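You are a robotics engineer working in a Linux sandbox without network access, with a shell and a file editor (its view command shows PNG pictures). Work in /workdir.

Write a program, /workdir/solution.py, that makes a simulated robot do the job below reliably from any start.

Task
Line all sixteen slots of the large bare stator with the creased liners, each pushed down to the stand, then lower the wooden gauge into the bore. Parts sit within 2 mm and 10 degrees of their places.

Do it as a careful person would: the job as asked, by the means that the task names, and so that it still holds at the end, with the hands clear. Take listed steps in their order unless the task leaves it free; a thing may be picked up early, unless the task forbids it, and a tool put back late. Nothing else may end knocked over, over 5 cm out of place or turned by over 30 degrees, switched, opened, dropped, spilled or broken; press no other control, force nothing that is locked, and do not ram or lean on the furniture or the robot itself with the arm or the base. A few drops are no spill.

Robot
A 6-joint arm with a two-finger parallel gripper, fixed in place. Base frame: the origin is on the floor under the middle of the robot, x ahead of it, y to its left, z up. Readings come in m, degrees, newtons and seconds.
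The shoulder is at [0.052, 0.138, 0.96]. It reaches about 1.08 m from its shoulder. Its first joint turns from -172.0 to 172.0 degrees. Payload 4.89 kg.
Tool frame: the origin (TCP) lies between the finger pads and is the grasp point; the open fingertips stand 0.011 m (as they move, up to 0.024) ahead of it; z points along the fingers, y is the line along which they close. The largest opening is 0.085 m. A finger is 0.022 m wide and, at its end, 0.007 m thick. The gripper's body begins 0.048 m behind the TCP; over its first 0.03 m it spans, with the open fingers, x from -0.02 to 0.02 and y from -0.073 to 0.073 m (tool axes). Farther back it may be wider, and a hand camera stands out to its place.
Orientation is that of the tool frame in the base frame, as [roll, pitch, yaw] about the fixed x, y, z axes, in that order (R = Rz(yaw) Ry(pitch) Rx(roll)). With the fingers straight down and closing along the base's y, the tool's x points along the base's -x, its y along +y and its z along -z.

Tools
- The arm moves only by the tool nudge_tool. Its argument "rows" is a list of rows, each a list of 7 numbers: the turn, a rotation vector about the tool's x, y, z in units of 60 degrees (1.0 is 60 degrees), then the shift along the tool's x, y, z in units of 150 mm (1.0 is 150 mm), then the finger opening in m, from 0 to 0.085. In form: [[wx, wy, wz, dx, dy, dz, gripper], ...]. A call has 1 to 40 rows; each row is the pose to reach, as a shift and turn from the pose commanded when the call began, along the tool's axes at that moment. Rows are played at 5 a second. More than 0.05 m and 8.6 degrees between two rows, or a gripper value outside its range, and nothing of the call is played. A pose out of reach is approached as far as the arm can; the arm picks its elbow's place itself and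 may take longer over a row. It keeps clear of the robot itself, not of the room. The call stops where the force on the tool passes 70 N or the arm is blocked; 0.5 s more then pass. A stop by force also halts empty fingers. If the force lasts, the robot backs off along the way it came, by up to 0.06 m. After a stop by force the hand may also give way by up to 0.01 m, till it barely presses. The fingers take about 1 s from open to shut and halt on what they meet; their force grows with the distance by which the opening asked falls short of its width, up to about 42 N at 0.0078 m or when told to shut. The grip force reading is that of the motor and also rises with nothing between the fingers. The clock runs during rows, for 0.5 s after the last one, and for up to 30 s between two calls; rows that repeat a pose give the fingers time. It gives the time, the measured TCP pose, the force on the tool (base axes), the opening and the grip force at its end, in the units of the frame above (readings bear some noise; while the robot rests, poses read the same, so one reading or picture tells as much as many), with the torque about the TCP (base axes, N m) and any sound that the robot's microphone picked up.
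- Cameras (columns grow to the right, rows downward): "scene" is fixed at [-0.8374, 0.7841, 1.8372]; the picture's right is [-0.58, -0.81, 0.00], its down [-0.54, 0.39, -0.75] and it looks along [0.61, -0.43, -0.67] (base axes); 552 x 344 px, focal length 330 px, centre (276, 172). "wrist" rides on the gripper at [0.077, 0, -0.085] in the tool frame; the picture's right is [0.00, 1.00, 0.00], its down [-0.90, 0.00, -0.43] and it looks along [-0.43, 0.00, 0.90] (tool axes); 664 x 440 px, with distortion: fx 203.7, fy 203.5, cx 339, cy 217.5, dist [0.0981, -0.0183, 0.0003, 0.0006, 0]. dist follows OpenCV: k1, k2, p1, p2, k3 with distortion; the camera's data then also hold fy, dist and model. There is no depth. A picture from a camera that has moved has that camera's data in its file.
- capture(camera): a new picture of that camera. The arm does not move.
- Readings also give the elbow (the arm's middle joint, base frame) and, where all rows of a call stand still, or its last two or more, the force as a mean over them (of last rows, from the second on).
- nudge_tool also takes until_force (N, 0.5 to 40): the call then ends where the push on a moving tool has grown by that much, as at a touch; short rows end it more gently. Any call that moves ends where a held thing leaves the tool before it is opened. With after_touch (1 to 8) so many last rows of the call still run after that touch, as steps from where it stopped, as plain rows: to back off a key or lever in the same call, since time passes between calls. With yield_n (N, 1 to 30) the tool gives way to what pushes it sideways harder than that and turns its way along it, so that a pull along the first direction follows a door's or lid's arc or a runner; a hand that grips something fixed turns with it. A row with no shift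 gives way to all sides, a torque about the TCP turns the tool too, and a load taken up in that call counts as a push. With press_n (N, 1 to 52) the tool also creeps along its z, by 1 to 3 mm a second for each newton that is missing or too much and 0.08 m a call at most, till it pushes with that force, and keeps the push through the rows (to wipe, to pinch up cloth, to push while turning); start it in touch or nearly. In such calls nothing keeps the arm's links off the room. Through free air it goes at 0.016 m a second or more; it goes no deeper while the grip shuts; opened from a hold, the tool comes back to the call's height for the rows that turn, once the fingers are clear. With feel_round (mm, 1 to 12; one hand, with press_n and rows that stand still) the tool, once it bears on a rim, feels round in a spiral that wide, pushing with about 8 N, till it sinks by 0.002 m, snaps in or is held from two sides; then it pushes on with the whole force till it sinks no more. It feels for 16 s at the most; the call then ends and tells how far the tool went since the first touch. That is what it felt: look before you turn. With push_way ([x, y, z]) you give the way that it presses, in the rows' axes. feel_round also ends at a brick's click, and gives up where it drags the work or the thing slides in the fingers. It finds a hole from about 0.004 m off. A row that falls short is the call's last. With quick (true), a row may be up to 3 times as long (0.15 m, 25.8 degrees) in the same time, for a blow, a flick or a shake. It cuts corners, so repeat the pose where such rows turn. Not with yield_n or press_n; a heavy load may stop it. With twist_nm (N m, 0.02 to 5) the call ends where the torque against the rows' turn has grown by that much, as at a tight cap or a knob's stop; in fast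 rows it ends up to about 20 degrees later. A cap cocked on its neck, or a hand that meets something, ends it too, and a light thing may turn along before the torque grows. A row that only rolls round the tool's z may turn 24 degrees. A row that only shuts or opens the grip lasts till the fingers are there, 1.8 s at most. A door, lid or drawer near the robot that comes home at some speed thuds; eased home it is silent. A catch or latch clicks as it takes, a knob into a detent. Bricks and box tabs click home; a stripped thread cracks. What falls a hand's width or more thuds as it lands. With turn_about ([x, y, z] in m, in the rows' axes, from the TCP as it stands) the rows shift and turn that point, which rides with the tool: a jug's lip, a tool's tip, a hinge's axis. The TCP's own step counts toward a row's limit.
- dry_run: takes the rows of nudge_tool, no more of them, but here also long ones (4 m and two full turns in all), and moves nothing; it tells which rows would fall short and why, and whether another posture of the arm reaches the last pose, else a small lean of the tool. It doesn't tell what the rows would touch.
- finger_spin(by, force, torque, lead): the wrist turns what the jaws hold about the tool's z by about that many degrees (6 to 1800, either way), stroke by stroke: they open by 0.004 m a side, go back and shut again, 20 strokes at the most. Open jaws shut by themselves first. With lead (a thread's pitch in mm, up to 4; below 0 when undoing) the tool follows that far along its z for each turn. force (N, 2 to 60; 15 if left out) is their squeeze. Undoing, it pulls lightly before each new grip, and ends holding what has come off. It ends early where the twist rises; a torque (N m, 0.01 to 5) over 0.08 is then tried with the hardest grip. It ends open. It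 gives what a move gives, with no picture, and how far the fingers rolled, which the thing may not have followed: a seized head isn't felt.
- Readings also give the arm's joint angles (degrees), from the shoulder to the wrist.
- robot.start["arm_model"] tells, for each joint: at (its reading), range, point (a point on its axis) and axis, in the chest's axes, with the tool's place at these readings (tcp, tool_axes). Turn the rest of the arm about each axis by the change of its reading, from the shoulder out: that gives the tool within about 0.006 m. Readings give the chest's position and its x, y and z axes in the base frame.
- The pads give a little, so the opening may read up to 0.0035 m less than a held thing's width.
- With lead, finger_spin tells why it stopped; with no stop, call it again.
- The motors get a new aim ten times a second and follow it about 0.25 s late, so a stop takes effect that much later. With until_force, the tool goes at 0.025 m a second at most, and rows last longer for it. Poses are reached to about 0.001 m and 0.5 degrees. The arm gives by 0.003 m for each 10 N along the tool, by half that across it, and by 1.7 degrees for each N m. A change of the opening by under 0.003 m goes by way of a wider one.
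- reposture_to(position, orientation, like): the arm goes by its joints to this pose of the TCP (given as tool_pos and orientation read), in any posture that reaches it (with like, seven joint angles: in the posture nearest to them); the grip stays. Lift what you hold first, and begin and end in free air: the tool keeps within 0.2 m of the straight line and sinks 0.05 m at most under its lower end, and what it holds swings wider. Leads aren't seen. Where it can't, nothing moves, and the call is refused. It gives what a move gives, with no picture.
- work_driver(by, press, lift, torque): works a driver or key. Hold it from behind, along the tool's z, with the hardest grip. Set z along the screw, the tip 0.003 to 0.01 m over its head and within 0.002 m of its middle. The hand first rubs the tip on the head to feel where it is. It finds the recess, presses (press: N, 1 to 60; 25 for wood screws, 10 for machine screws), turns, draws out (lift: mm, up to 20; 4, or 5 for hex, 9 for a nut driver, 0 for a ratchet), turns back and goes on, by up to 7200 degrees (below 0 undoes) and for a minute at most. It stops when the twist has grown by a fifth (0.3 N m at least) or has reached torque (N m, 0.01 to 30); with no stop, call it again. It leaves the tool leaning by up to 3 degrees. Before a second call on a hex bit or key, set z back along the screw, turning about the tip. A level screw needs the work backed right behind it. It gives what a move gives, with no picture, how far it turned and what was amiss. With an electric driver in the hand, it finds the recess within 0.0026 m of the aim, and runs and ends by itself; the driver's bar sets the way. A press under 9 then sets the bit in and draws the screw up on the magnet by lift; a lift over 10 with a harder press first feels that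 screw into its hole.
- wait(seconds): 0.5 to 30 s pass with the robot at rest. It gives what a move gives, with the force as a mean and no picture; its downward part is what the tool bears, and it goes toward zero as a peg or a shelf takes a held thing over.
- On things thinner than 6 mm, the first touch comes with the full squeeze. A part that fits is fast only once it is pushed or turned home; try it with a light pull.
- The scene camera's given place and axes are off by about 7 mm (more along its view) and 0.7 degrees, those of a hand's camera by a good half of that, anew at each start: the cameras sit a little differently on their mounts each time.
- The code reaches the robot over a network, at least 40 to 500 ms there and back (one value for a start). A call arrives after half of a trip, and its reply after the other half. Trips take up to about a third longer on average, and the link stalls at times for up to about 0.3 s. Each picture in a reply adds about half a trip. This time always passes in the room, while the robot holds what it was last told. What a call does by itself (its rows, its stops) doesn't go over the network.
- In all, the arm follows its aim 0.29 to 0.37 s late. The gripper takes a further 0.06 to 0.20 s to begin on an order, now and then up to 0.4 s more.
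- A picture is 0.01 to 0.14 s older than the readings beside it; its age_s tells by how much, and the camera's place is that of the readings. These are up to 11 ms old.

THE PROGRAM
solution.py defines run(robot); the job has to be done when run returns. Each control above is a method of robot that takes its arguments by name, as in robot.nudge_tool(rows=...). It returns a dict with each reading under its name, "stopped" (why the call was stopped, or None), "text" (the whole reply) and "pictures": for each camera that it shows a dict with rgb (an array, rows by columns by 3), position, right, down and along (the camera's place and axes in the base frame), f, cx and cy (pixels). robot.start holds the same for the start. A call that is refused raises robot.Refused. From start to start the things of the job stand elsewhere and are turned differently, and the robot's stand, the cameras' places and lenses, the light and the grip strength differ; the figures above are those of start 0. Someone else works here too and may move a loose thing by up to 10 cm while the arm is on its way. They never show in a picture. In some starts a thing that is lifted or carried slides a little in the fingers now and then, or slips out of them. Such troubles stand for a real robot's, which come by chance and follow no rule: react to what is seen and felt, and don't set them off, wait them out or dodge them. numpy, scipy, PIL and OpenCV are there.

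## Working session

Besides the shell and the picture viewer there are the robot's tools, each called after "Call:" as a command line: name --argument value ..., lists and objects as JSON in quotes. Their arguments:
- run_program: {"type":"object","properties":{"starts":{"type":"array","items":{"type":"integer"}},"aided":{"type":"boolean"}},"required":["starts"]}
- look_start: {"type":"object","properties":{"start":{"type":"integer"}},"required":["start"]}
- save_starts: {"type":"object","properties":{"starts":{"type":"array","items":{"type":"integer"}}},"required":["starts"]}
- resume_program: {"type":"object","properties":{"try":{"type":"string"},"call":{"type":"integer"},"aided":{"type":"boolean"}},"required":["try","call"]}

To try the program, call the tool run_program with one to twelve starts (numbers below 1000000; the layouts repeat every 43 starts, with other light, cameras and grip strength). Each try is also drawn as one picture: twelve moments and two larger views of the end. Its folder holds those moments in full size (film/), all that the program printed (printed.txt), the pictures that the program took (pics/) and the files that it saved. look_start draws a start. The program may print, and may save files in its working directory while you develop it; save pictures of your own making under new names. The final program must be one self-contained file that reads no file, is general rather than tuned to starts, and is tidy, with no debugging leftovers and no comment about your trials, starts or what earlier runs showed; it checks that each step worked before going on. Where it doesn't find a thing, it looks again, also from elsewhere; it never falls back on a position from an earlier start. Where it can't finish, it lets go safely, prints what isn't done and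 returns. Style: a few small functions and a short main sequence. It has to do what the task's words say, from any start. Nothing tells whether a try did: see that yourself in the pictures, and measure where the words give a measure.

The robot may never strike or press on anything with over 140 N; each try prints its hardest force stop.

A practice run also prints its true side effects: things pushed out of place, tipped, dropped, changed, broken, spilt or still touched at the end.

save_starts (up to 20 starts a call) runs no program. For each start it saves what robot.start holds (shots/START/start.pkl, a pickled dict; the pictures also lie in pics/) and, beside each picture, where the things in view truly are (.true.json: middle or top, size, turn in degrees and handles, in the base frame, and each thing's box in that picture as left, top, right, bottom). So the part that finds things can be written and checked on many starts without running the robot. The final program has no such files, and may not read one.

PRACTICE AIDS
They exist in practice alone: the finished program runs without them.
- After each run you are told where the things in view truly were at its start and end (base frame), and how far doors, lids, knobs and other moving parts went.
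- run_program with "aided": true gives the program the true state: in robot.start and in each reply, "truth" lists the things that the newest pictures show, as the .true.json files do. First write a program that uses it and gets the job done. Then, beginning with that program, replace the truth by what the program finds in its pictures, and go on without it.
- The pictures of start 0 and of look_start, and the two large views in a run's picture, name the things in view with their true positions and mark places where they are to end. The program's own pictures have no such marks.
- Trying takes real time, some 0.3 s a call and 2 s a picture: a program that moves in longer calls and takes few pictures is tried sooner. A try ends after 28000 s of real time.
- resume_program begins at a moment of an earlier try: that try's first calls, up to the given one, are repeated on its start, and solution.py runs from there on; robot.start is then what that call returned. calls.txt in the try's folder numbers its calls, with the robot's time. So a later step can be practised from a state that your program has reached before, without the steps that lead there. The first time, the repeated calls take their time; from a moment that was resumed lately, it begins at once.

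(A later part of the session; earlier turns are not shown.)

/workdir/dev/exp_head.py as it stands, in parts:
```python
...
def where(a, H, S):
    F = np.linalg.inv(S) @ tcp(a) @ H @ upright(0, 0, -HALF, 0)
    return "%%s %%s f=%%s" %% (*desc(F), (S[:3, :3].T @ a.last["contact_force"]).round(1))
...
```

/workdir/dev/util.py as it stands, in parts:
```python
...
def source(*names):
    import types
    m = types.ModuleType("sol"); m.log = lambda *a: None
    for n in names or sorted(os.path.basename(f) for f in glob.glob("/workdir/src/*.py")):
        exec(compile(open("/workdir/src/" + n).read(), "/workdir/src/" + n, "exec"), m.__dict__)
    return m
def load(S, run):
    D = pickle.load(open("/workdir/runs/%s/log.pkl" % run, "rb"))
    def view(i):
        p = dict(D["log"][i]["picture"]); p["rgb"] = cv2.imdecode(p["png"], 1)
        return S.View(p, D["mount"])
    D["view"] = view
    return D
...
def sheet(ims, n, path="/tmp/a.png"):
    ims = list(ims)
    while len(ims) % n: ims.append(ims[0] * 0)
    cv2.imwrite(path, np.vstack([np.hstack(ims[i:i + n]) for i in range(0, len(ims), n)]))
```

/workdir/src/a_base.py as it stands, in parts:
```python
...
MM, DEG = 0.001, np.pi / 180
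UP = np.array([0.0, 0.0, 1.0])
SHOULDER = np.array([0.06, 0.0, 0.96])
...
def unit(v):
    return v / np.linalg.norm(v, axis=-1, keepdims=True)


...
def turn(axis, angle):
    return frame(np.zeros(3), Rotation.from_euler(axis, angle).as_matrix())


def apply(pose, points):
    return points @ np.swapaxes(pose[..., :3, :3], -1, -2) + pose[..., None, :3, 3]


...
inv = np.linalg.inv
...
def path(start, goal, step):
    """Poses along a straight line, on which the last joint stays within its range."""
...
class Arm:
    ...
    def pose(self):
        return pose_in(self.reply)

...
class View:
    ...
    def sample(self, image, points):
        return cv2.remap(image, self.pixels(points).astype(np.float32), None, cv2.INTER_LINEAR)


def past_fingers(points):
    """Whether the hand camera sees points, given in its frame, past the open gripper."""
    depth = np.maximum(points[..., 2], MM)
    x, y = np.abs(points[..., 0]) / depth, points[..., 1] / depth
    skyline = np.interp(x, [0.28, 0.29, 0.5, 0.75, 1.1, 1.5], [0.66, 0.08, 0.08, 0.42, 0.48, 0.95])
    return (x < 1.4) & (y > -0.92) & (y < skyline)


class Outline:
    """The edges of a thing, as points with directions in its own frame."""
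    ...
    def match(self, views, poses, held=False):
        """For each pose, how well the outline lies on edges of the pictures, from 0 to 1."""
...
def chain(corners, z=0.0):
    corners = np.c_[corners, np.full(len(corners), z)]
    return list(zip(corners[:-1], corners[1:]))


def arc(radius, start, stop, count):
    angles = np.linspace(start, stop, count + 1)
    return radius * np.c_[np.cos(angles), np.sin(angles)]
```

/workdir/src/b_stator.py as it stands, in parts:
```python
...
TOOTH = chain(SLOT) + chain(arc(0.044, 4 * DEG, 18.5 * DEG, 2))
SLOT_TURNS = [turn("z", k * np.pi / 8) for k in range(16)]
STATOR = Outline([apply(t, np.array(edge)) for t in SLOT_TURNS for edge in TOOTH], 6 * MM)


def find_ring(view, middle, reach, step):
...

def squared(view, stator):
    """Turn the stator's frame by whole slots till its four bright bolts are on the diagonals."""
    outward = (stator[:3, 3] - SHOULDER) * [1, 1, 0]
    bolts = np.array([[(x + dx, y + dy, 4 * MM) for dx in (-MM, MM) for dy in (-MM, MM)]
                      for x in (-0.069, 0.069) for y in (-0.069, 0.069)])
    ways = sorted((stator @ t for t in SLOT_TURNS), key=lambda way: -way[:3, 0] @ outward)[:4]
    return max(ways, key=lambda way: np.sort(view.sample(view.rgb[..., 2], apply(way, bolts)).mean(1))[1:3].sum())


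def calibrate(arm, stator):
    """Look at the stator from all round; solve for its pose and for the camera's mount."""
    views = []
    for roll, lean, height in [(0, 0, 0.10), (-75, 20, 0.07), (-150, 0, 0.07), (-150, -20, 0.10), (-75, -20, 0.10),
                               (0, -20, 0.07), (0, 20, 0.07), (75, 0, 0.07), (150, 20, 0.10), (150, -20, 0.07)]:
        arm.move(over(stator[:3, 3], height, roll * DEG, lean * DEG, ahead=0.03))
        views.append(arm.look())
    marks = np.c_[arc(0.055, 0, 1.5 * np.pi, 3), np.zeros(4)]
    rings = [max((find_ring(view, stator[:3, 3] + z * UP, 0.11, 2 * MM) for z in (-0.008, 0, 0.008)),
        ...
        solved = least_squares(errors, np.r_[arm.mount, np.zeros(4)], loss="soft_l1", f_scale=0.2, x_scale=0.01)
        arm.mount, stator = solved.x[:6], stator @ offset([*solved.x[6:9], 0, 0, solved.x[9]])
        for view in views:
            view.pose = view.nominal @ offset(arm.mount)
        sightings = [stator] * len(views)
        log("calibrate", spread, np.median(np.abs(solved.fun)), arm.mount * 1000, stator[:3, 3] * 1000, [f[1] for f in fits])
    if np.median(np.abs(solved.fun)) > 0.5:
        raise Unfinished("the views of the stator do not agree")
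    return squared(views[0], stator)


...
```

Call:
run_program --starts '[26,0,1,2,5,18,21,28,35,11,12,41]' --aided true

```text
start 26: the program ran to its end; ended at 100 s after 103 calls; force stops 0; side effects: none; picture: runs/013_start26/film.png
truly, at the start (base frame, m): creased slot liner middle [0.248, 0.529, 0.765], turned 139.0 degrees; creased slot liner middle [0.235, 0.479, 0.765], turned -1.0 degrees; creased slot liner middle [0.15, 0.566, 0.75], turned 64.0 degrees; creased slot liner middle [0.22, 0.503, 0.746], turned 168.0 degrees; creased slot liner middle [0.083, 0.643, 0.779], turned 84.0 degrees; creased slot liner middle [0.275, 0.463, 0.765], turned -120.0 degrees; creased slot liner middle [0.047, 0.563, 0.765], turned -22.0 degrees; creased slot liner middle [0.267, 0.741, 0.765], turned -1.0 degrees; creased slot liner middle [0.198, 0.554, 0.765], turned -109.0 degrees; creased slot liner middle [0.291, 0.32, 0.765], turned -137.0 degrees; creased slot liner middle [0.421, 0.467, 0.779], turned -6.0 degrees; creased slot liner middle [0.247, 0.398, 0.749], turned 96.0 degrees; creased slot liner middle [0.183, 0.463, 0.765], turned -97.0 degrees; creased slot liner middle [0.412, 0.324, 0.765], turned -35.0 degrees; creased slot liner middle [0.564, 0.462, 0.765], turned -158.0 degrees; creased slot liner middle [0.142, 0.518, 0.75], turned -177.0 degrees
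truly, at the end (base frame, m): creased slot liner middle [0.248, 0.529, 0.765], turned 139.0 degrees; creased slot liner middle [0.15, 0.566, 0.75], turned 64.0 degrees; creased slot liner middle [0.22, 0.503, 0.746], turned 168.0 degrees; creased slot liner middle [0.083, 0.643, 0.779], turned 84.0 degrees; creased slot liner middle [0.275, 0.463, 0.765], turned -120.0 degrees; creased slot liner middle [0.047, 0.563, 0.765], turned -22.0 degrees; creased slot liner middle [0.267, 0.741, 0.765], turned -1.0 degrees; creased slot liner middle [0.198, 0.554, 0.765], turned -109.0 degrees; creased slot liner middle [0.291, 0.32, 0.765], turned -137.0 degrees; creased slot liner middle [0.421, 0.467, 0.779], turned -6.0 degrees; creased slot liner middle [0.247, 0.398, 0.749], turned 96.0 degrees; creased slot liner middle [0.183, 0.463, 0.765], turned -97.0 degrees; creased slot liner middle [0.412, 0.324, 0.765], turned -35.0 degrees; creased slot liner middle [0.564, 0.462, 0.765], turned -158.0 degrees; creased slot liner middle [0.142, 0.518, 0.75], turned -177.0 degrees; wooden bore gauge middle [0.516, 0.531, 0.777], turned -124.0 degrees

start 0: the program ran to its end; ended at 136 s after 103 calls; force stops 0; side effects: none; picture: runs/013_start0/film.png
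truly, at the start (base frame, m): creased slot liner middle [0.333, 0.834, 0.765], turned 120.0 degrees; creased slot liner middle [0.332, 0.909, 0.765], turned -56.0 degrees; creased slot liner middle [0.372, 0.846, 0.765], turned 13.0 degrees; creased slot liner middle [0.217, 0.859, 0.746], turned -110.0 degrees; creased slot liner middle [0.347, 0.639, 0.765], turned 50.0 degrees; creased slot liner middle [0.298, 0.607, 0.765], turned -117.0 degrees; creased slot liner middle [0.366, 0.573, 0.765], turned 129.0 degrees; creased slot liner middle [0.407, 0.559, 0.765], turned -43.0 degrees; creased slot liner middle [0.242, 0.607, 0.765], turned 109.0 degrees; creased slot liner middle [0.599, 0.524, 0.765], turned 39.0 degrees; creased slot liner middle [0.429, 0.511, 0.779], turned -177.0 degrees; creased slot liner middle [0.458, 0.58, 0.758], turned -140.0 degrees; creased slot liner middle [0.536, 0.448, 0.765], turned 145.0 degrees; creased slot liner middle [0.48, 0.365, 0.765], turned -82.0 degrees; creased slot liner middle [0.705, 0.606, 0.765], turned 173.0 degrees; creased slot liner middle [0.357, 0.488, 0.765], turned -107.0 degrees
truly, at the end (base frame, m): creased slot liner middle [0.333, 0.834, 0.765], turned 120.0 degrees; creased slot liner middle [0.332, 0.909, 0.765], turned -56.0 degrees; creased slot liner middle [0.372, 0.846, 0.765], turned 13.0 degrees; creased slot liner middle [0.217, 0.859, 0.746], turned -110.0 degrees; creased slot liner middle [0.347, 0.639, 0.765], turned 50.0 degrees; creased slot liner middle [0.298, 0.607, 0.765], turned -117.0 degrees; creased slot liner middle [0.366, 0.573, 0.765], turned 129.0 degrees; creased slot liner middle [0.407, 0.559, 0.765], turned -43.0 degrees; creased slot liner middle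 [0.242, 0.607, 0.765], turned 109.0 degrees; creased slot liner middle [0.599, 0.524, 0.765], turned 39.0 degrees; creased slot liner middle [0.429, 0.511, 0.779], turned -177.0 degrees; creased slot liner middle [0.458, 0.58, 0.758], turned -140.0 degrees; creased slot liner middle [0.536, 0.448, 0.765], turned 145.0 degrees; creased slot liner middle [0.48, 0.365, 0.765], turned -82.0 degrees; creased slot liner middle [0.357, 0.488, 0.765], turned -107.0 degrees; wooden bore gauge middle [0.62, 0.65, 0.777], turned 127.0 degrees

start 1: the program ran to its end; ended at 96 s after 103 calls; force stops 0; side effects: none; picture: runs/013_start1/film.png
truly, at the start (base frame, m): creased slot liner middle [0.245, 0.856, 0.779], turned -146.0 degrees; creased slot liner middle [0.338, 0.583, 0.765], turned -96.0 degrees; creased slot liner middle [0.175, 0.754, 0.765], turned 171.0 degrees; creased slot liner middle [0.358, 0.829, 0.765], turned -100.0 degrees; creased slot liner middle [0.318, 0.727, 0.765], turned -151.0 degrees; creased slot liner middle [0.382, 0.934, 0.765], turned 87.0 degrees; creased slot liner middle [0.226, 0.74, 0.779], turned 65.0 degrees; creased slot liner middle [0.202, 0.702, 0.765], turned 120.0 degrees; creased slot liner middle [0.533, 0.462, 0.765], turned 75.0 degrees; creased slot liner middle [0.525, 0.525, 0.779], turned 136.0 degrees; creased slot liner middle [0.603, 0.657, 0.746], turned 148.0 degrees; creased slot liner middle [0.642, 0.48, 0.765], turned 165.0 degrees; creased slot liner middle [0.742, 0.627, 0.765], turned 5.0 degrees; creased slot liner middle [0.587, 0.479, 0.765], turned -35.0 degrees; creased slot liner middle [0.422, 0.554, 0.765], turned -69.0 degrees; creased slot liner middle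 [0.489, 0.433, 0.765], turned 90.0 degrees
truly, at the end (base frame, m): creased slot liner middle [0.245, 0.856, 0.779], turned -146.0 degrees; creased slot liner middle [0.338, 0.583, 0.765], turned -96.0 degrees; creased slot liner middle [0.175, 0.754, 0.765], turned 171.0 degrees; creased slot liner middle [0.358, 0.829, 0.765], turned -100.0 degrees; creased slot liner middle [0.318, 0.727, 0.765], turned -151.0 degrees; creased slot liner middle [0.382, 0.934, 0.765], turned 87.0 degrees; creased slot liner middle [0.226, 0.74, 0.779], turned 65.0 degrees; creased slot liner middle [0.202, 0.702, 0.765], turned 120.0 degrees; creased slot liner middle [0.533, 0.462, 0.765], turned 75.0 degrees; creased slot liner middle [0.525, 0.525, 0.779], turned 136.0 degrees; creased slot liner middle [0.603, 0.657, 0.746], turned 148.0 degrees; creased slot liner middle [0.642, 0.48, 0.765], turned 165.0 degrees; creased slot liner middle [0.742, 0.627, 0.765], turned 5.0 degrees; creased slot liner middle [0.587, 0.479, 0.765], turned -35.0 degrees; creased slot liner middle [0.422, 0.554, 0.765], turned -69.0 degrees; creased slot liner middle [0.489, 0.433, 0.765], turned 90.0 degrees

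start 2: the program ran to its end; ended at 145 s after 103 calls; force stops 0; side effects: none; picture: runs/013_start2/film.png
truly, at the start (base frame, m): creased slot liner middle [0.213, 0.658, 0.765], turned 55.0 degrees; creased slot liner middle [0.154, 0.696, 0.765], turned -168.0 degrees; creased slot liner middle [0.297, 0.631, 0.765], turned 92.0 degrees; creased slot liner middle [0.26, 0.779, 0.765], turned 36.0 degrees; creased slot liner middle [0.251, 0.739, 0.765], turned -171.0 degrees; creased slot liner middle [0.25, 0.917, 0.765], turned -26.0 degrees; creased slot liner middle [0.319, 0.822, 0.746], turned 114.0 degrees; creased slot liner middle [0.336, 0.944, 0.765], turned 152.0 degrees; creased slot liner middle [0.606, 0.569, 0.765], turned -151.0 degrees; creased slot liner middle [0.347, 0.598, 0.765], turned 180.0 degrees; creased slot liner middle [0.341, 0.534, 0.75], turned -129.0 degrees; creased slot liner middle [0.304, 0.891, 0.765], turned -37.0 degrees; creased slot liner middle [0.589, 0.607, 0.749], turned 94.0 degrees; creased slot liner middle [0.433, 0.395, 0.765], turned -170.0 degrees; creased slot liner middle [0.25, 0.587, 0.765], turned -76.0 degrees; creased slot liner middle [0.582, 0.526, 0.765], turned 143.0 degrees
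truly, at the end (base frame, m): creased slot liner middle [0.213, 0.658, 0.765], turned 55.0 degrees; creased slot liner middle [0.154, 0.696, 0.765], turned -168.0 degrees; creased slot liner middle [0.297, 0.631, 0.765], turned 92.0 degrees; creased slot liner middle [0.26, 0.779, 0.765], turned 36.0 degrees; creased slot liner middle [0.251, 0.739, 0.765], turned -171.0 degrees; creased slot liner middle [0.25, 0.917, 0.765], turned -26.0 degrees; creased slot liner middle [0.319, 0.822, 0.746], turned 114.0 degrees; creased slot liner middle [0.336, 0.944, 0.765], turned 152.0 degrees; creased slot liner middle [0.606, 0.569, 0.765], turned -151.0 degrees; creased slot liner middle [0.347, 0.598, 0.765], turned 180.0 degrees; creased slot liner middle [0.341, 0.534, 0.75], turned -129.0 degrees; creased slot liner middle [0.304, 0.891, 0.765], turned -37.0 degrees; creased slot liner middle [0.589, 0.607, 0.749], turned 94.0 degrees; creased slot liner middle [0.433, 0.395, 0.765], turned -170.0 degrees; creased slot liner middle [0.25, 0.587, 0.765], turned -76.0 degrees; creased slot liner middle [0.582, 0.526, 0.765], turned 143.0 degrees

start 5: the program ran to its end; ended at 123 s after 103 calls; force stops 0; side effects: none; picture: runs/013_start5/film.png
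truly, at the start (base frame, m): creased slot liner middle [0.233, 0.526, 0.765], turned 158.0 degrees; creased slot liner middle [0.216, 0.582, 0.765], turned -40.0 degrees; creased slot liner middle [0.264, 0.827, 0.765], turned -113.0 degrees; creased slot liner middle [0.177, 0.507, 0.765], turned 111.0 degrees; creased slot liner middle [0.285, 0.413, 0.765], turned -126.0 degrees; creased slot liner middle [0.319, 0.748, 0.765], turned 166.0 degrees; creased slot liner middle [0.066, 0.612, 0.765], turned 163.0 degrees; creased slot liner middle [0.403, 0.29, 0.765], turned -156.0 degrees; creased slot liner middle [0.568, 0.395, 0.765], turned 76.0 degrees; creased slot liner middle [0.467, 0.524, 0.762], turned 111.0 degrees; creased slot liner middle [0.323, 0.506, 0.765], turned -133.0 degrees; creased slot liner middle [0.457, 0.302, 0.765], turned 22.0 degrees; creased slot liner middle [0.283, 0.515, 0.765], turned -43.0 degrees; creased slot liner middle [0.614, 0.434, 0.765], turned -17.0 degrees; creased slot liner middle [0.295, 0.484, 0.765], turned 50.0 degrees; wooden bore gauge middle [0.595, 0.536, 0.777], turned 132.0 degrees
truly, at the end (base frame, m): creased slot liner middle [0.233, 0.526, 0.765], turned 158.0 degrees; creased slot liner middle [0.285, 0.413, 0.765], turned -126.0 degrees; creased slot liner middle [0.066, 0.612, 0.765], turned 163.0 degrees; creased slot liner middle [0.403, 0.29, 0.765], turned -156.0 degrees; creased slot liner middle [0.568, 0.395, 0.765], turned 76.0 degrees; creased slot liner middle [0.467, 0.524, 0.762], turned 111.0 degrees; creased slot liner middle [0.323, 0.506, 0.765], turned -133.0 degrees; creased slot liner middle [0.457, 0.302, 0.765], turned 22.0 degrees; creased slot liner middle [0.614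, 0.434, 0.765], turned -17.0 degrees; creased slot liner middle [0.295, 0.484, 0.765], turned 50.0 degrees; wooden bore gauge middle [0.595, 0.536, 0.777], turned 132.0 degrees; boxed capacitor middle [0.529, 0.253, 0.758], turned -41.0 degrees; boxed bearing middle [0.61, 0.179, 0.75], turned -41.0 degrees; small copper wire spool middle [0.674, 0.243, 0.76], turned 135.0 degrees; address label middle [0.695, 0.377, 0.815], turned -45.0 degrees; liner rack middle [0.474, 0.428, 0.755], turned -49.0 degrees

start 18: the program ran to its end; ended at 102 s after 103 calls; force stops 0; side effects: none; picture: runs/013_start18/film.png
truly, at the start (base frame, m): creased slot liner middle [0.25, 0.877, 0.765], turned 30.0 degrees; creased slot liner middle [0.23, 0.819, 0.779], turned 1.0 degrees; creased slot liner middle [0.11, 0.822, 0.765], turned -125.0 degrees; creased slot liner middle [0.331, 0.869, 0.765], turned -52.0 degrees; creased slot liner middle [0.041, 0.727, 0.746], turned -44.0 degrees; creased slot liner middle [0.261, 0.501, 0.765], turned -147.0 degrees; creased slot liner middle [0.083, 0.774, 0.765], turned 45.0 degrees; creased slot liner middle [0.064, 0.705, 0.746], turned -51.0 degrees; creased slot liner middle [0.422, 0.411, 0.765], turned 124.0 degrees; creased slot liner middle [0.457, 0.794, 0.765], turned -113.0 degrees; creased slot liner middle [0.15, 0.623, 0.765], turned -112.0 degrees; creased slot liner middle [0.251, 0.623, 0.765], turned 30.0 degrees; creased slot liner middle [0.317, 0.449, 0.765], turned 8.0 degrees; creased slot liner middle [0.647, 0.591, 0.765], turned -129.0 degrees; creased slot liner middle [0.542, 0.571, 0.746], turned -82.0 degrees; creased slot liner middle [0.44, 0.467, 0.765], turned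 -72.0 degrees
truly, at the end (base frame, m): creased slot liner middle [0.25, 0.877, 0.765], turned 30.0 degrees; creased slot liner middle [0.23, 0.819, 0.779], turned 1.0 degrees; creased slot liner middle [0.11, 0.822, 0.765], turned -125.0 degrees; creased slot liner middle [0.331, 0.869, 0.765], turned -52.0 degrees; creased slot liner middle [0.041, 0.727, 0.746], turned -44.0 degrees; creased slot liner middle [0.261, 0.501, 0.765], turned -147.0 degrees; creased slot liner middle [0.083, 0.774, 0.765], turned 45.0 degrees; creased slot liner middle [0.064, 0.705, 0.746], turned -51.0 degrees; creased slot liner middle [0.422, 0.411, 0.765], turned 124.0 degrees; creased slot liner middle [0.457, 0.794, 0.765], turned -113.0 degrees; creased slot liner middle [0.15, 0.623, 0.765], turned -112.0 degrees; creased slot liner middle [0.251, 0.623, 0.765], turned 30.0 degrees; creased slot liner middle [0.317, 0.449, 0.765], turned 8.0 degrees; creased slot liner middle [0.647, 0.591, 0.765], turned -129.0 degrees; creased slot liner middle [0.542, 0.571, 0.746], turned -82.0 degrees; creased slot liner middle [0.44, 0.467, 0.765], turned -72.0 degrees

start 21: the program ran to its end; ended at 115 s after 103 calls; force stops 0; side effects: none; picture: runs/013_start21/film.png
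truly, at the start (base frame, m): creased slot liner middle [0.336, 0.845, 0.76], turned 139.0 degrees; creased slot liner middle [0.238, 0.886, 0.779], turned -51.0 degrees; creased slot liner middle [0.186, 0.91, 0.75], turned -44.0 degrees; creased slot liner middle [0.086, 0.796, 0.765], turned 129.0 degrees; creased slot liner middle [0.104, 0.785, 0.746], turned -37.0 degrees; creased slot liner middle [0.27, 0.599, 0.765], turned 98.0 degrees; creased slot liner middle [0.319, 0.574, 0.765], turned 1.0 degrees; creased slot liner middle [0.29, 0.657, 0.765], turned -144.0 degrees; creased slot liner middle [0.441, 0.408, 0.765], turned 159.0 degrees; creased slot liner middle [0.19, 0.631, 0.765], turned -164.0 degrees; creased slot liner middle [0.356, 0.489, 0.765], turned 87.0 degrees; creased slot liner middle [0.437, 0.89, 0.765], turned -12.0 degrees; creased slot liner middle [0.362, 0.616, 0.765], turned -81.0 degrees; creased slot liner middle [0.288, 0.544, 0.765], turned -34.0 degrees; creased slot liner middle [0.511, 0.637, 0.779], turned 172.0 degrees; creased slot liner middle [0.596, 0.56, 0.765], turned -50.0 degrees
truly, at the end (base frame, m): creased slot liner middle [0.336, 0.845, 0.76], turned 139.0 degrees; creased slot liner middle [0.238, 0.886, 0.779], turned -51.0 degrees; creased slot liner middle [0.186, 0.91, 0.75], turned -44.0 degrees; creased slot liner middle [0.086, 0.796, 0.765], turned 129.0 degrees; creased slot liner middle [0.104, 0.785, 0.746], turned -37.0 degrees; creased slot liner middle [0.27, 0.599, 0.765], turned 98.0 degrees; creased slot liner middle [0.319, 0.574, 0.765], turned 1.0 degrees; creased slot liner middle [0.29, 0.657, 0.765], turned -144.0 degrees; creased slot liner middle [0.19, 0.631, 0.765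], turned -164.0 degrees; creased slot liner middle [0.356, 0.489, 0.765], turned 87.0 degrees; creased slot liner middle [0.437, 0.89, 0.765], turned -12.0 degrees; creased slot liner middle [0.362, 0.616, 0.765], turned -81.0 degrees; creased slot liner middle [0.288, 0.544, 0.765], turned -34.0 degrees; creased slot liner middle [0.511, 0.637, 0.779], turned 172.0 degrees; creased slot liner middle [0.596, 0.56, 0.765], turned -50.0 degrees; wooden bore gauge middle [0.628, 0.636, 0.777], turned 124.0 degrees

start 28: the program ran to its end; ended at 106 s after 103 calls; force stops 0; side effects: none; picture: runs/013_start28/film.png
truly, at the start (base frame, m): creased slot liner middle [0.15, 0.542, 0.765], turned -174.0 degrees; creased slot liner middle [0.059, 0.624, 0.765], turned -104.0 degrees; creased slot liner middle [0.198, 0.791, 0.779], turned 83.0 degrees; creased slot liner middle [0.355, 0.829, 0.765], turned -176.0 degrees; creased slot liner middle [0.237, 0.513, 0.765], turned 131.0 degrees; creased slot liner middle [0.292, 0.541, 0.765], turned 113.0 degrees; creased slot liner middle [0.093, 0.803, 0.765], turned 135.0 degrees; creased slot liner middle [0.301, 0.826, 0.765], turned 82.0 degrees; creased slot liner middle [0.469, 0.568, 0.771], turned -39.0 degrees; creased slot liner middle [0.419, 0.453, 0.779], turned -60.0 degrees; creased slot liner middle [0.438, 0.527, 0.779], turned 144.0 degrees; creased slot liner middle [0.22, 0.451, 0.765], turned 125.0 degrees; creased slot liner middle [0.327, 0.513, 0.765], turned 42.0 degrees; creased slot liner middle [0.2, 0.583, 0.765], turned 71.0 degrees; creased slot liner middle [0.295, 0.415, 0.765], turned 138.0 degrees; creased slot liner middle [0.313, 0.369, 0.765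], turned -140.0 degrees
truly, at the end (base frame, m): creased slot liner middle [0.15, 0.542, 0.765], turned -174.0 degrees; creased slot liner middle [0.059, 0.624, 0.765], turned -104.0 degrees; creased slot liner middle [0.198, 0.791, 0.779], turned 83.0 degrees; creased slot liner middle [0.355, 0.829, 0.765], turned -176.0 degrees; creased slot liner middle [0.237, 0.513, 0.765], turned 131.0 degrees; creased slot liner middle [0.292, 0.541, 0.765], turned 113.0 degrees; creased slot liner middle [0.093, 0.803, 0.765], turned 135.0 degrees; creased slot liner middle [0.301, 0.826, 0.765], turned 82.0 degrees; creased slot liner middle [0.469, 0.568, 0.771], turned -39.0 degrees; creased slot liner middle [0.419, 0.453, 0.779], turned -60.0 degrees; creased slot liner middle [0.438, 0.527, 0.779], turned 144.0 degrees; creased slot liner middle [0.22, 0.451, 0.765], turned 125.0 degrees; creased slot liner middle [0.327, 0.513, 0.765], turned 42.0 degrees; creased slot liner middle [0.2, 0.583, 0.765], turned 71.0 degrees; creased slot liner middle [0.295, 0.415, 0.765], turned 138.0 degrees; creased slot liner middle [0.313, 0.369, 0.765], turned -140.0 degrees

start 35: the program ran to its end; ended at 112 s after 104 calls; force stops 0; side effects: none; picture: runs/013_start35/film.png
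truly, at the start (base frame, m): creased slot liner middle [0.211, 0.768, 0.765], turned -1.0 degrees; creased slot liner middle [0.354, 0.568, 0.765], turned 163.0 degrees; creased slot liner middle [0.216, 0.792, 0.746], turned 62.0 degrees; creased slot liner middle [0.278, 0.844, 0.765], turned -148.0 degrees; creased slot liner middle [0.381, 0.512, 0.765], turned 94.0 degrees; creased slot liner middle [0.601, 0.606, 0.765], turned -145.0 degrees; creased slot liner middle [0.181, 0.696, 0.779], turned 87.0 degrees; creased slot liner middle [0.258, 0.611, 0.765], turned -163.0 degrees; creased slot liner middle [0.605, 0.396, 0.765], turned -138.0 degrees; creased slot liner middle [0.612, 0.522, 0.779], turned 44.0 degrees; creased slot liner middle [0.429, 0.549, 0.765], turned -28.0 degrees; creased slot liner middle [0.602, 0.451, 0.765], turned -47.0 degrees; creased slot liner middle [0.401, 0.461, 0.765], turned 126.0 degrees; creased slot liner middle [0.351, 0.636, 0.765], turned -148.0 degrees; creased slot liner middle [0.611, 0.645, 0.765], turned 71.0 degrees; creased slot liner middle [0.537, 0.57, 0.746], turned 132.0 degrees
truly, at the end (base frame, m): creased slot liner middle [0.211, 0.768, 0.765], turned -1.0 degrees; creased slot liner middle [0.354, 0.568, 0.765], turned 163.0 degrees; creased slot liner middle [0.216, 0.792, 0.746], turned 62.0 degrees; creased slot liner middle [0.278, 0.844, 0.765], turned -148.0 degrees; creased slot liner middle [0.381, 0.512, 0.765], turned 94.0 degrees; creased slot liner middle [0.601, 0.606, 0.765], turned -145.0 degrees; creased slot liner middle [0.181, 0.696, 0.779], turned 87.0 degrees; creased slot liner middle [0.258, 0.611, 0.765], turned -163.0 degrees; creased slot liner middle [0.605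, 0.396, 0.765], turned -138.0 degrees; creased slot liner middle [0.612, 0.522, 0.779], turned 44.0 degrees; creased slot liner middle [0.429, 0.549, 0.765], turned -28.0 degrees; creased slot liner middle [0.602, 0.451, 0.765], turned -47.0 degrees; creased slot liner middle [0.401, 0.461, 0.765], turned 126.0 degrees; creased slot liner middle [0.351, 0.636, 0.765], turned -148.0 degrees; creased slot liner middle [0.611, 0.645, 0.765], turned 71.0 degrees; creased slot liner middle [0.537, 0.57, 0.746], turned 132.0 degrees

start 11: the program ran to its end; ended at 108 s after 104 calls; force stops 0; side effects: none; picture: runs/013_start11/film.png
truly, at the start (base frame, m): creased slot liner middle [0.314, 0.505, 0.765], turned 148.0 degrees; creased slot liner middle [0.39, 0.889, 0.746], turned 159.0 degrees; creased slot liner middle [0.329, 0.566, 0.765], turned 47.0 degrees; creased slot liner middle [0.362, 0.82, 0.746], turned 133.0 degrees; creased slot liner middle [0.215, 0.82, 0.779], turned -80.0 degrees; creased slot liner middle [0.192, 0.648, 0.765], turned 36.0 degrees; creased slot liner middle [0.31, 0.658, 0.765], turned 157.0 degrees; creased slot liner middle [0.262, 0.707, 0.765], turned 57.0 degrees; creased slot liner middle [0.607, 0.558, 0.765], turned 83.0 degrees; creased slot liner middle [0.406, 0.563, 0.765], turned 164.0 degrees; creased slot liner middle [0.483, 0.549, 0.765], turned 91.0 degrees; creased slot liner middle [0.356, 0.628, 0.765], turned -1.0 degrees; creased slot liner middle [0.538, 0.637, 0.765], turned 39.0 degrees; creased slot liner middle [0.446, 0.472, 0.779], turned 77.0 degrees; creased slot liner middle [0.438, 0.545, 0.765], turned -144.0 degrees; creased slot liner middle [0.372, 0.478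, 0.765], turned -4.0 degrees
truly, at the end (base frame, m): creased slot liner middle [0.39, 0.889, 0.746], turned 159.0 degrees; creased slot liner middle [0.329, 0.566, 0.765], turned 47.0 degrees; creased slot liner middle [0.362, 0.82, 0.746], turned 133.0 degrees; creased slot liner middle [0.215, 0.82, 0.779], turned -80.0 degrees; creased slot liner middle [0.192, 0.648, 0.765], turned 36.0 degrees; creased slot liner middle [0.31, 0.658, 0.765], turned 157.0 degrees; creased slot liner middle [0.262, 0.707, 0.765], turned 57.0 degrees; creased slot liner middle [0.607, 0.558, 0.765], turned 83.0 degrees; creased slot liner middle [0.406, 0.563, 0.765], turned 164.0 degrees; creased slot liner middle [0.483, 0.549, 0.765], turned 91.0 degrees; creased slot liner middle [0.356, 0.628, 0.765], turned -1.0 degrees; creased slot liner middle [0.538, 0.637, 0.765], turned 39.0 degrees; creased slot liner middle [0.446, 0.472, 0.779], turned 77.0 degrees; creased slot liner middle [0.438, 0.545, 0.765], turned -144.0 degrees; creased slot liner middle [0.372, 0.478, 0.765], turned -4.0 degrees; wooden bore gauge middle [0.631, 0.639, 0.777], turned 135.0 degrees

start 12: the program ran to its end; ended at 110 s after 103 calls; force stops 0; side effects: none; picture: runs/013_start12/film.png
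truly, at the start (base frame, m): creased slot liner middle [0.256, 0.538, 0.765], turned -167.0 degrees; creased slot liner middle [0.285, 0.597, 0.765], turned 83.0 degrees; creased slot liner middle [0.106, 0.866, 0.765], turned 50.0 degrees; creased slot liner middle [0.202, 0.928, 0.765], turned -174.0 degrees; creased slot liner middle [0.311, 0.91, 0.765], turned 119.0 degrees; creased slot liner middle [0.113, 0.67, 0.765], turned 143.0 degrees; creased slot liner middle [0.241, 0.575, 0.765], turned 157.0 degrees; creased slot liner middle [0.063, 0.716, 0.765], turned 73.0 degrees; creased slot liner middle [0.218, 0.68, 0.765], turned -125.0 degrees; creased slot liner middle [0.374, 0.409, 0.765], turned 148.0 degrees; creased slot liner middle [0.47, 0.534, 0.765], turned 49.0 degrees; creased slot liner middle [0.394, 0.593, 0.779], turned -70.0 degrees; creased slot liner middle [0.477, 0.479, 0.765], turned 89.0 degrees; creased slot liner middle [0.333, 0.609, 0.746], turned -128.0 degrees; creased slot liner middle [0.431, 0.487, 0.748], turned -119.0 degrees; creased slot liner middle [0.204, 0.551, 0.765], turned -23.0 degrees
truly, at the end (base frame, m): creased slot liner middle [0.256, 0.538, 0.765], turned -167.0 degrees; creased slot liner middle [0.285, 0.597, 0.765], turned 83.0 degrees; creased slot liner middle [0.113, 0.67, 0.765], turned 143.0 degrees; creased slot liner middle [0.063, 0.716, 0.765], turned 73.0 degrees; creased slot liner middle [0.218, 0.68, 0.765], turned -125.0 degrees; creased slot liner middle [0.374, 0.409, 0.765], turned 148.0 degrees; creased slot liner middle [0.47, 0.534, 0.765], turned 49.0 degrees; creased slot liner middle [0.394, 0.593, 0.779], turned -70.0 degrees; creased slot liner middle [0.477,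 0.479, 0.765], turned 89.0 degrees; creased slot liner middle [0.333, 0.609, 0.746], turned -128.0 degrees; creased slot liner middle [0.431, 0.487, 0.748], turned -119.0 degrees; creased slot liner middle [0.204, 0.551, 0.765], turned -23.0 degrees; wooden bore gauge middle [0.536, 0.639, 0.777], turned -162.0 degrees; address label middle [0.624, 0.518, 0.815], turned -45.0 degrees; label feeder middle [0.643, 0.537, 0.777], turned -45.0 degrees; small copper wire spool middle [0.603, 0.384, 0.76], turned 135.0 degrees

start 41: the program ran to its end; ended at 102 s after 103 calls; force stops 0; side effects: none; picture: runs/013_start41/film.png
truly, at the start (base frame, m): creased slot liner middle [0.277, 0.932, 0.765], turned 108.0 degrees; creased slot liner middle [0.137, 0.846, 0.765], turned 153.0 degrees; creased slot liner middle [0.333, 0.879, 0.765], turned -180.0 degrees; creased slot liner middle [0.285, 0.689, 0.765], turned 95.0 degrees; creased slot liner middle [0.12, 0.708, 0.765], turned 86.0 degrees; creased slot liner middle [0.382, 0.592, 0.765], turned -117.0 degrees; creased slot liner middle [0.369, 0.629, 0.765], turned -53.0 degrees; creased slot liner middle [0.353, 0.93, 0.765], turned -176.0 degrees; creased slot liner middle [0.356, 0.464, 0.765], turned 69.0 degrees; creased slot liner middle [0.311, 0.637, 0.765], turned 40.0 degrees; creased slot liner middle [0.196, 0.642, 0.765], turned -147.0 degrees; creased slot liner middle [0.344, 0.498, 0.746], turned -64.0 degrees; creased slot liner middle [0.309, 0.541, 0.765], turned -38.0 degrees; creased slot liner middle [0.505, 0.684, 0.765], turned -40.0 degrees; creased slot liner middle [0.589, 0.562, 0.765], turned -8.0 degrees; creased slot liner middle [0.25,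 0.614, 0.765], turned 45.0 degrees
truly, at the end (base frame, m): creased slot liner middle [0.277, 0.932, 0.765], turned 108.0 degrees; creased slot liner middle [0.137, 0.846, 0.765], turned 153.0 degrees; creased slot liner middle [0.333, 0.879, 0.765], turned -180.0 degrees; creased slot liner middle [0.285, 0.689, 0.765], turned 95.0 degrees; creased slot liner middle [0.12, 0.708, 0.765], turned 86.0 degrees; creased slot liner middle [0.382, 0.592, 0.765], turned -117.0 degrees; creased slot liner middle [0.369, 0.629, 0.765], turned -53.0 degrees; creased slot liner middle [0.353, 0.93, 0.765], turned -176.0 degrees; creased slot liner middle [0.356, 0.464, 0.765], turned 69.0 degrees; creased slot liner middle [0.311, 0.637, 0.765], turned 40.0 degrees; creased slot liner middle [0.196, 0.642, 0.765], turned -147.0 degrees; creased slot liner middle [0.344, 0.498, 0.746], turned -64.0 degrees; creased slot liner middle [0.505, 0.684, 0.765], turned -40.0 degrees; creased slot liner middle [0.589, 0.562, 0.765], turned -8.0 degrees; creased slot liner middle [0.25, 0.614, 0.765], turned 45.0 degrees; wooden bore gauge middle [0.606, 0.654, 0.777], turned 144.0 degrees
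```

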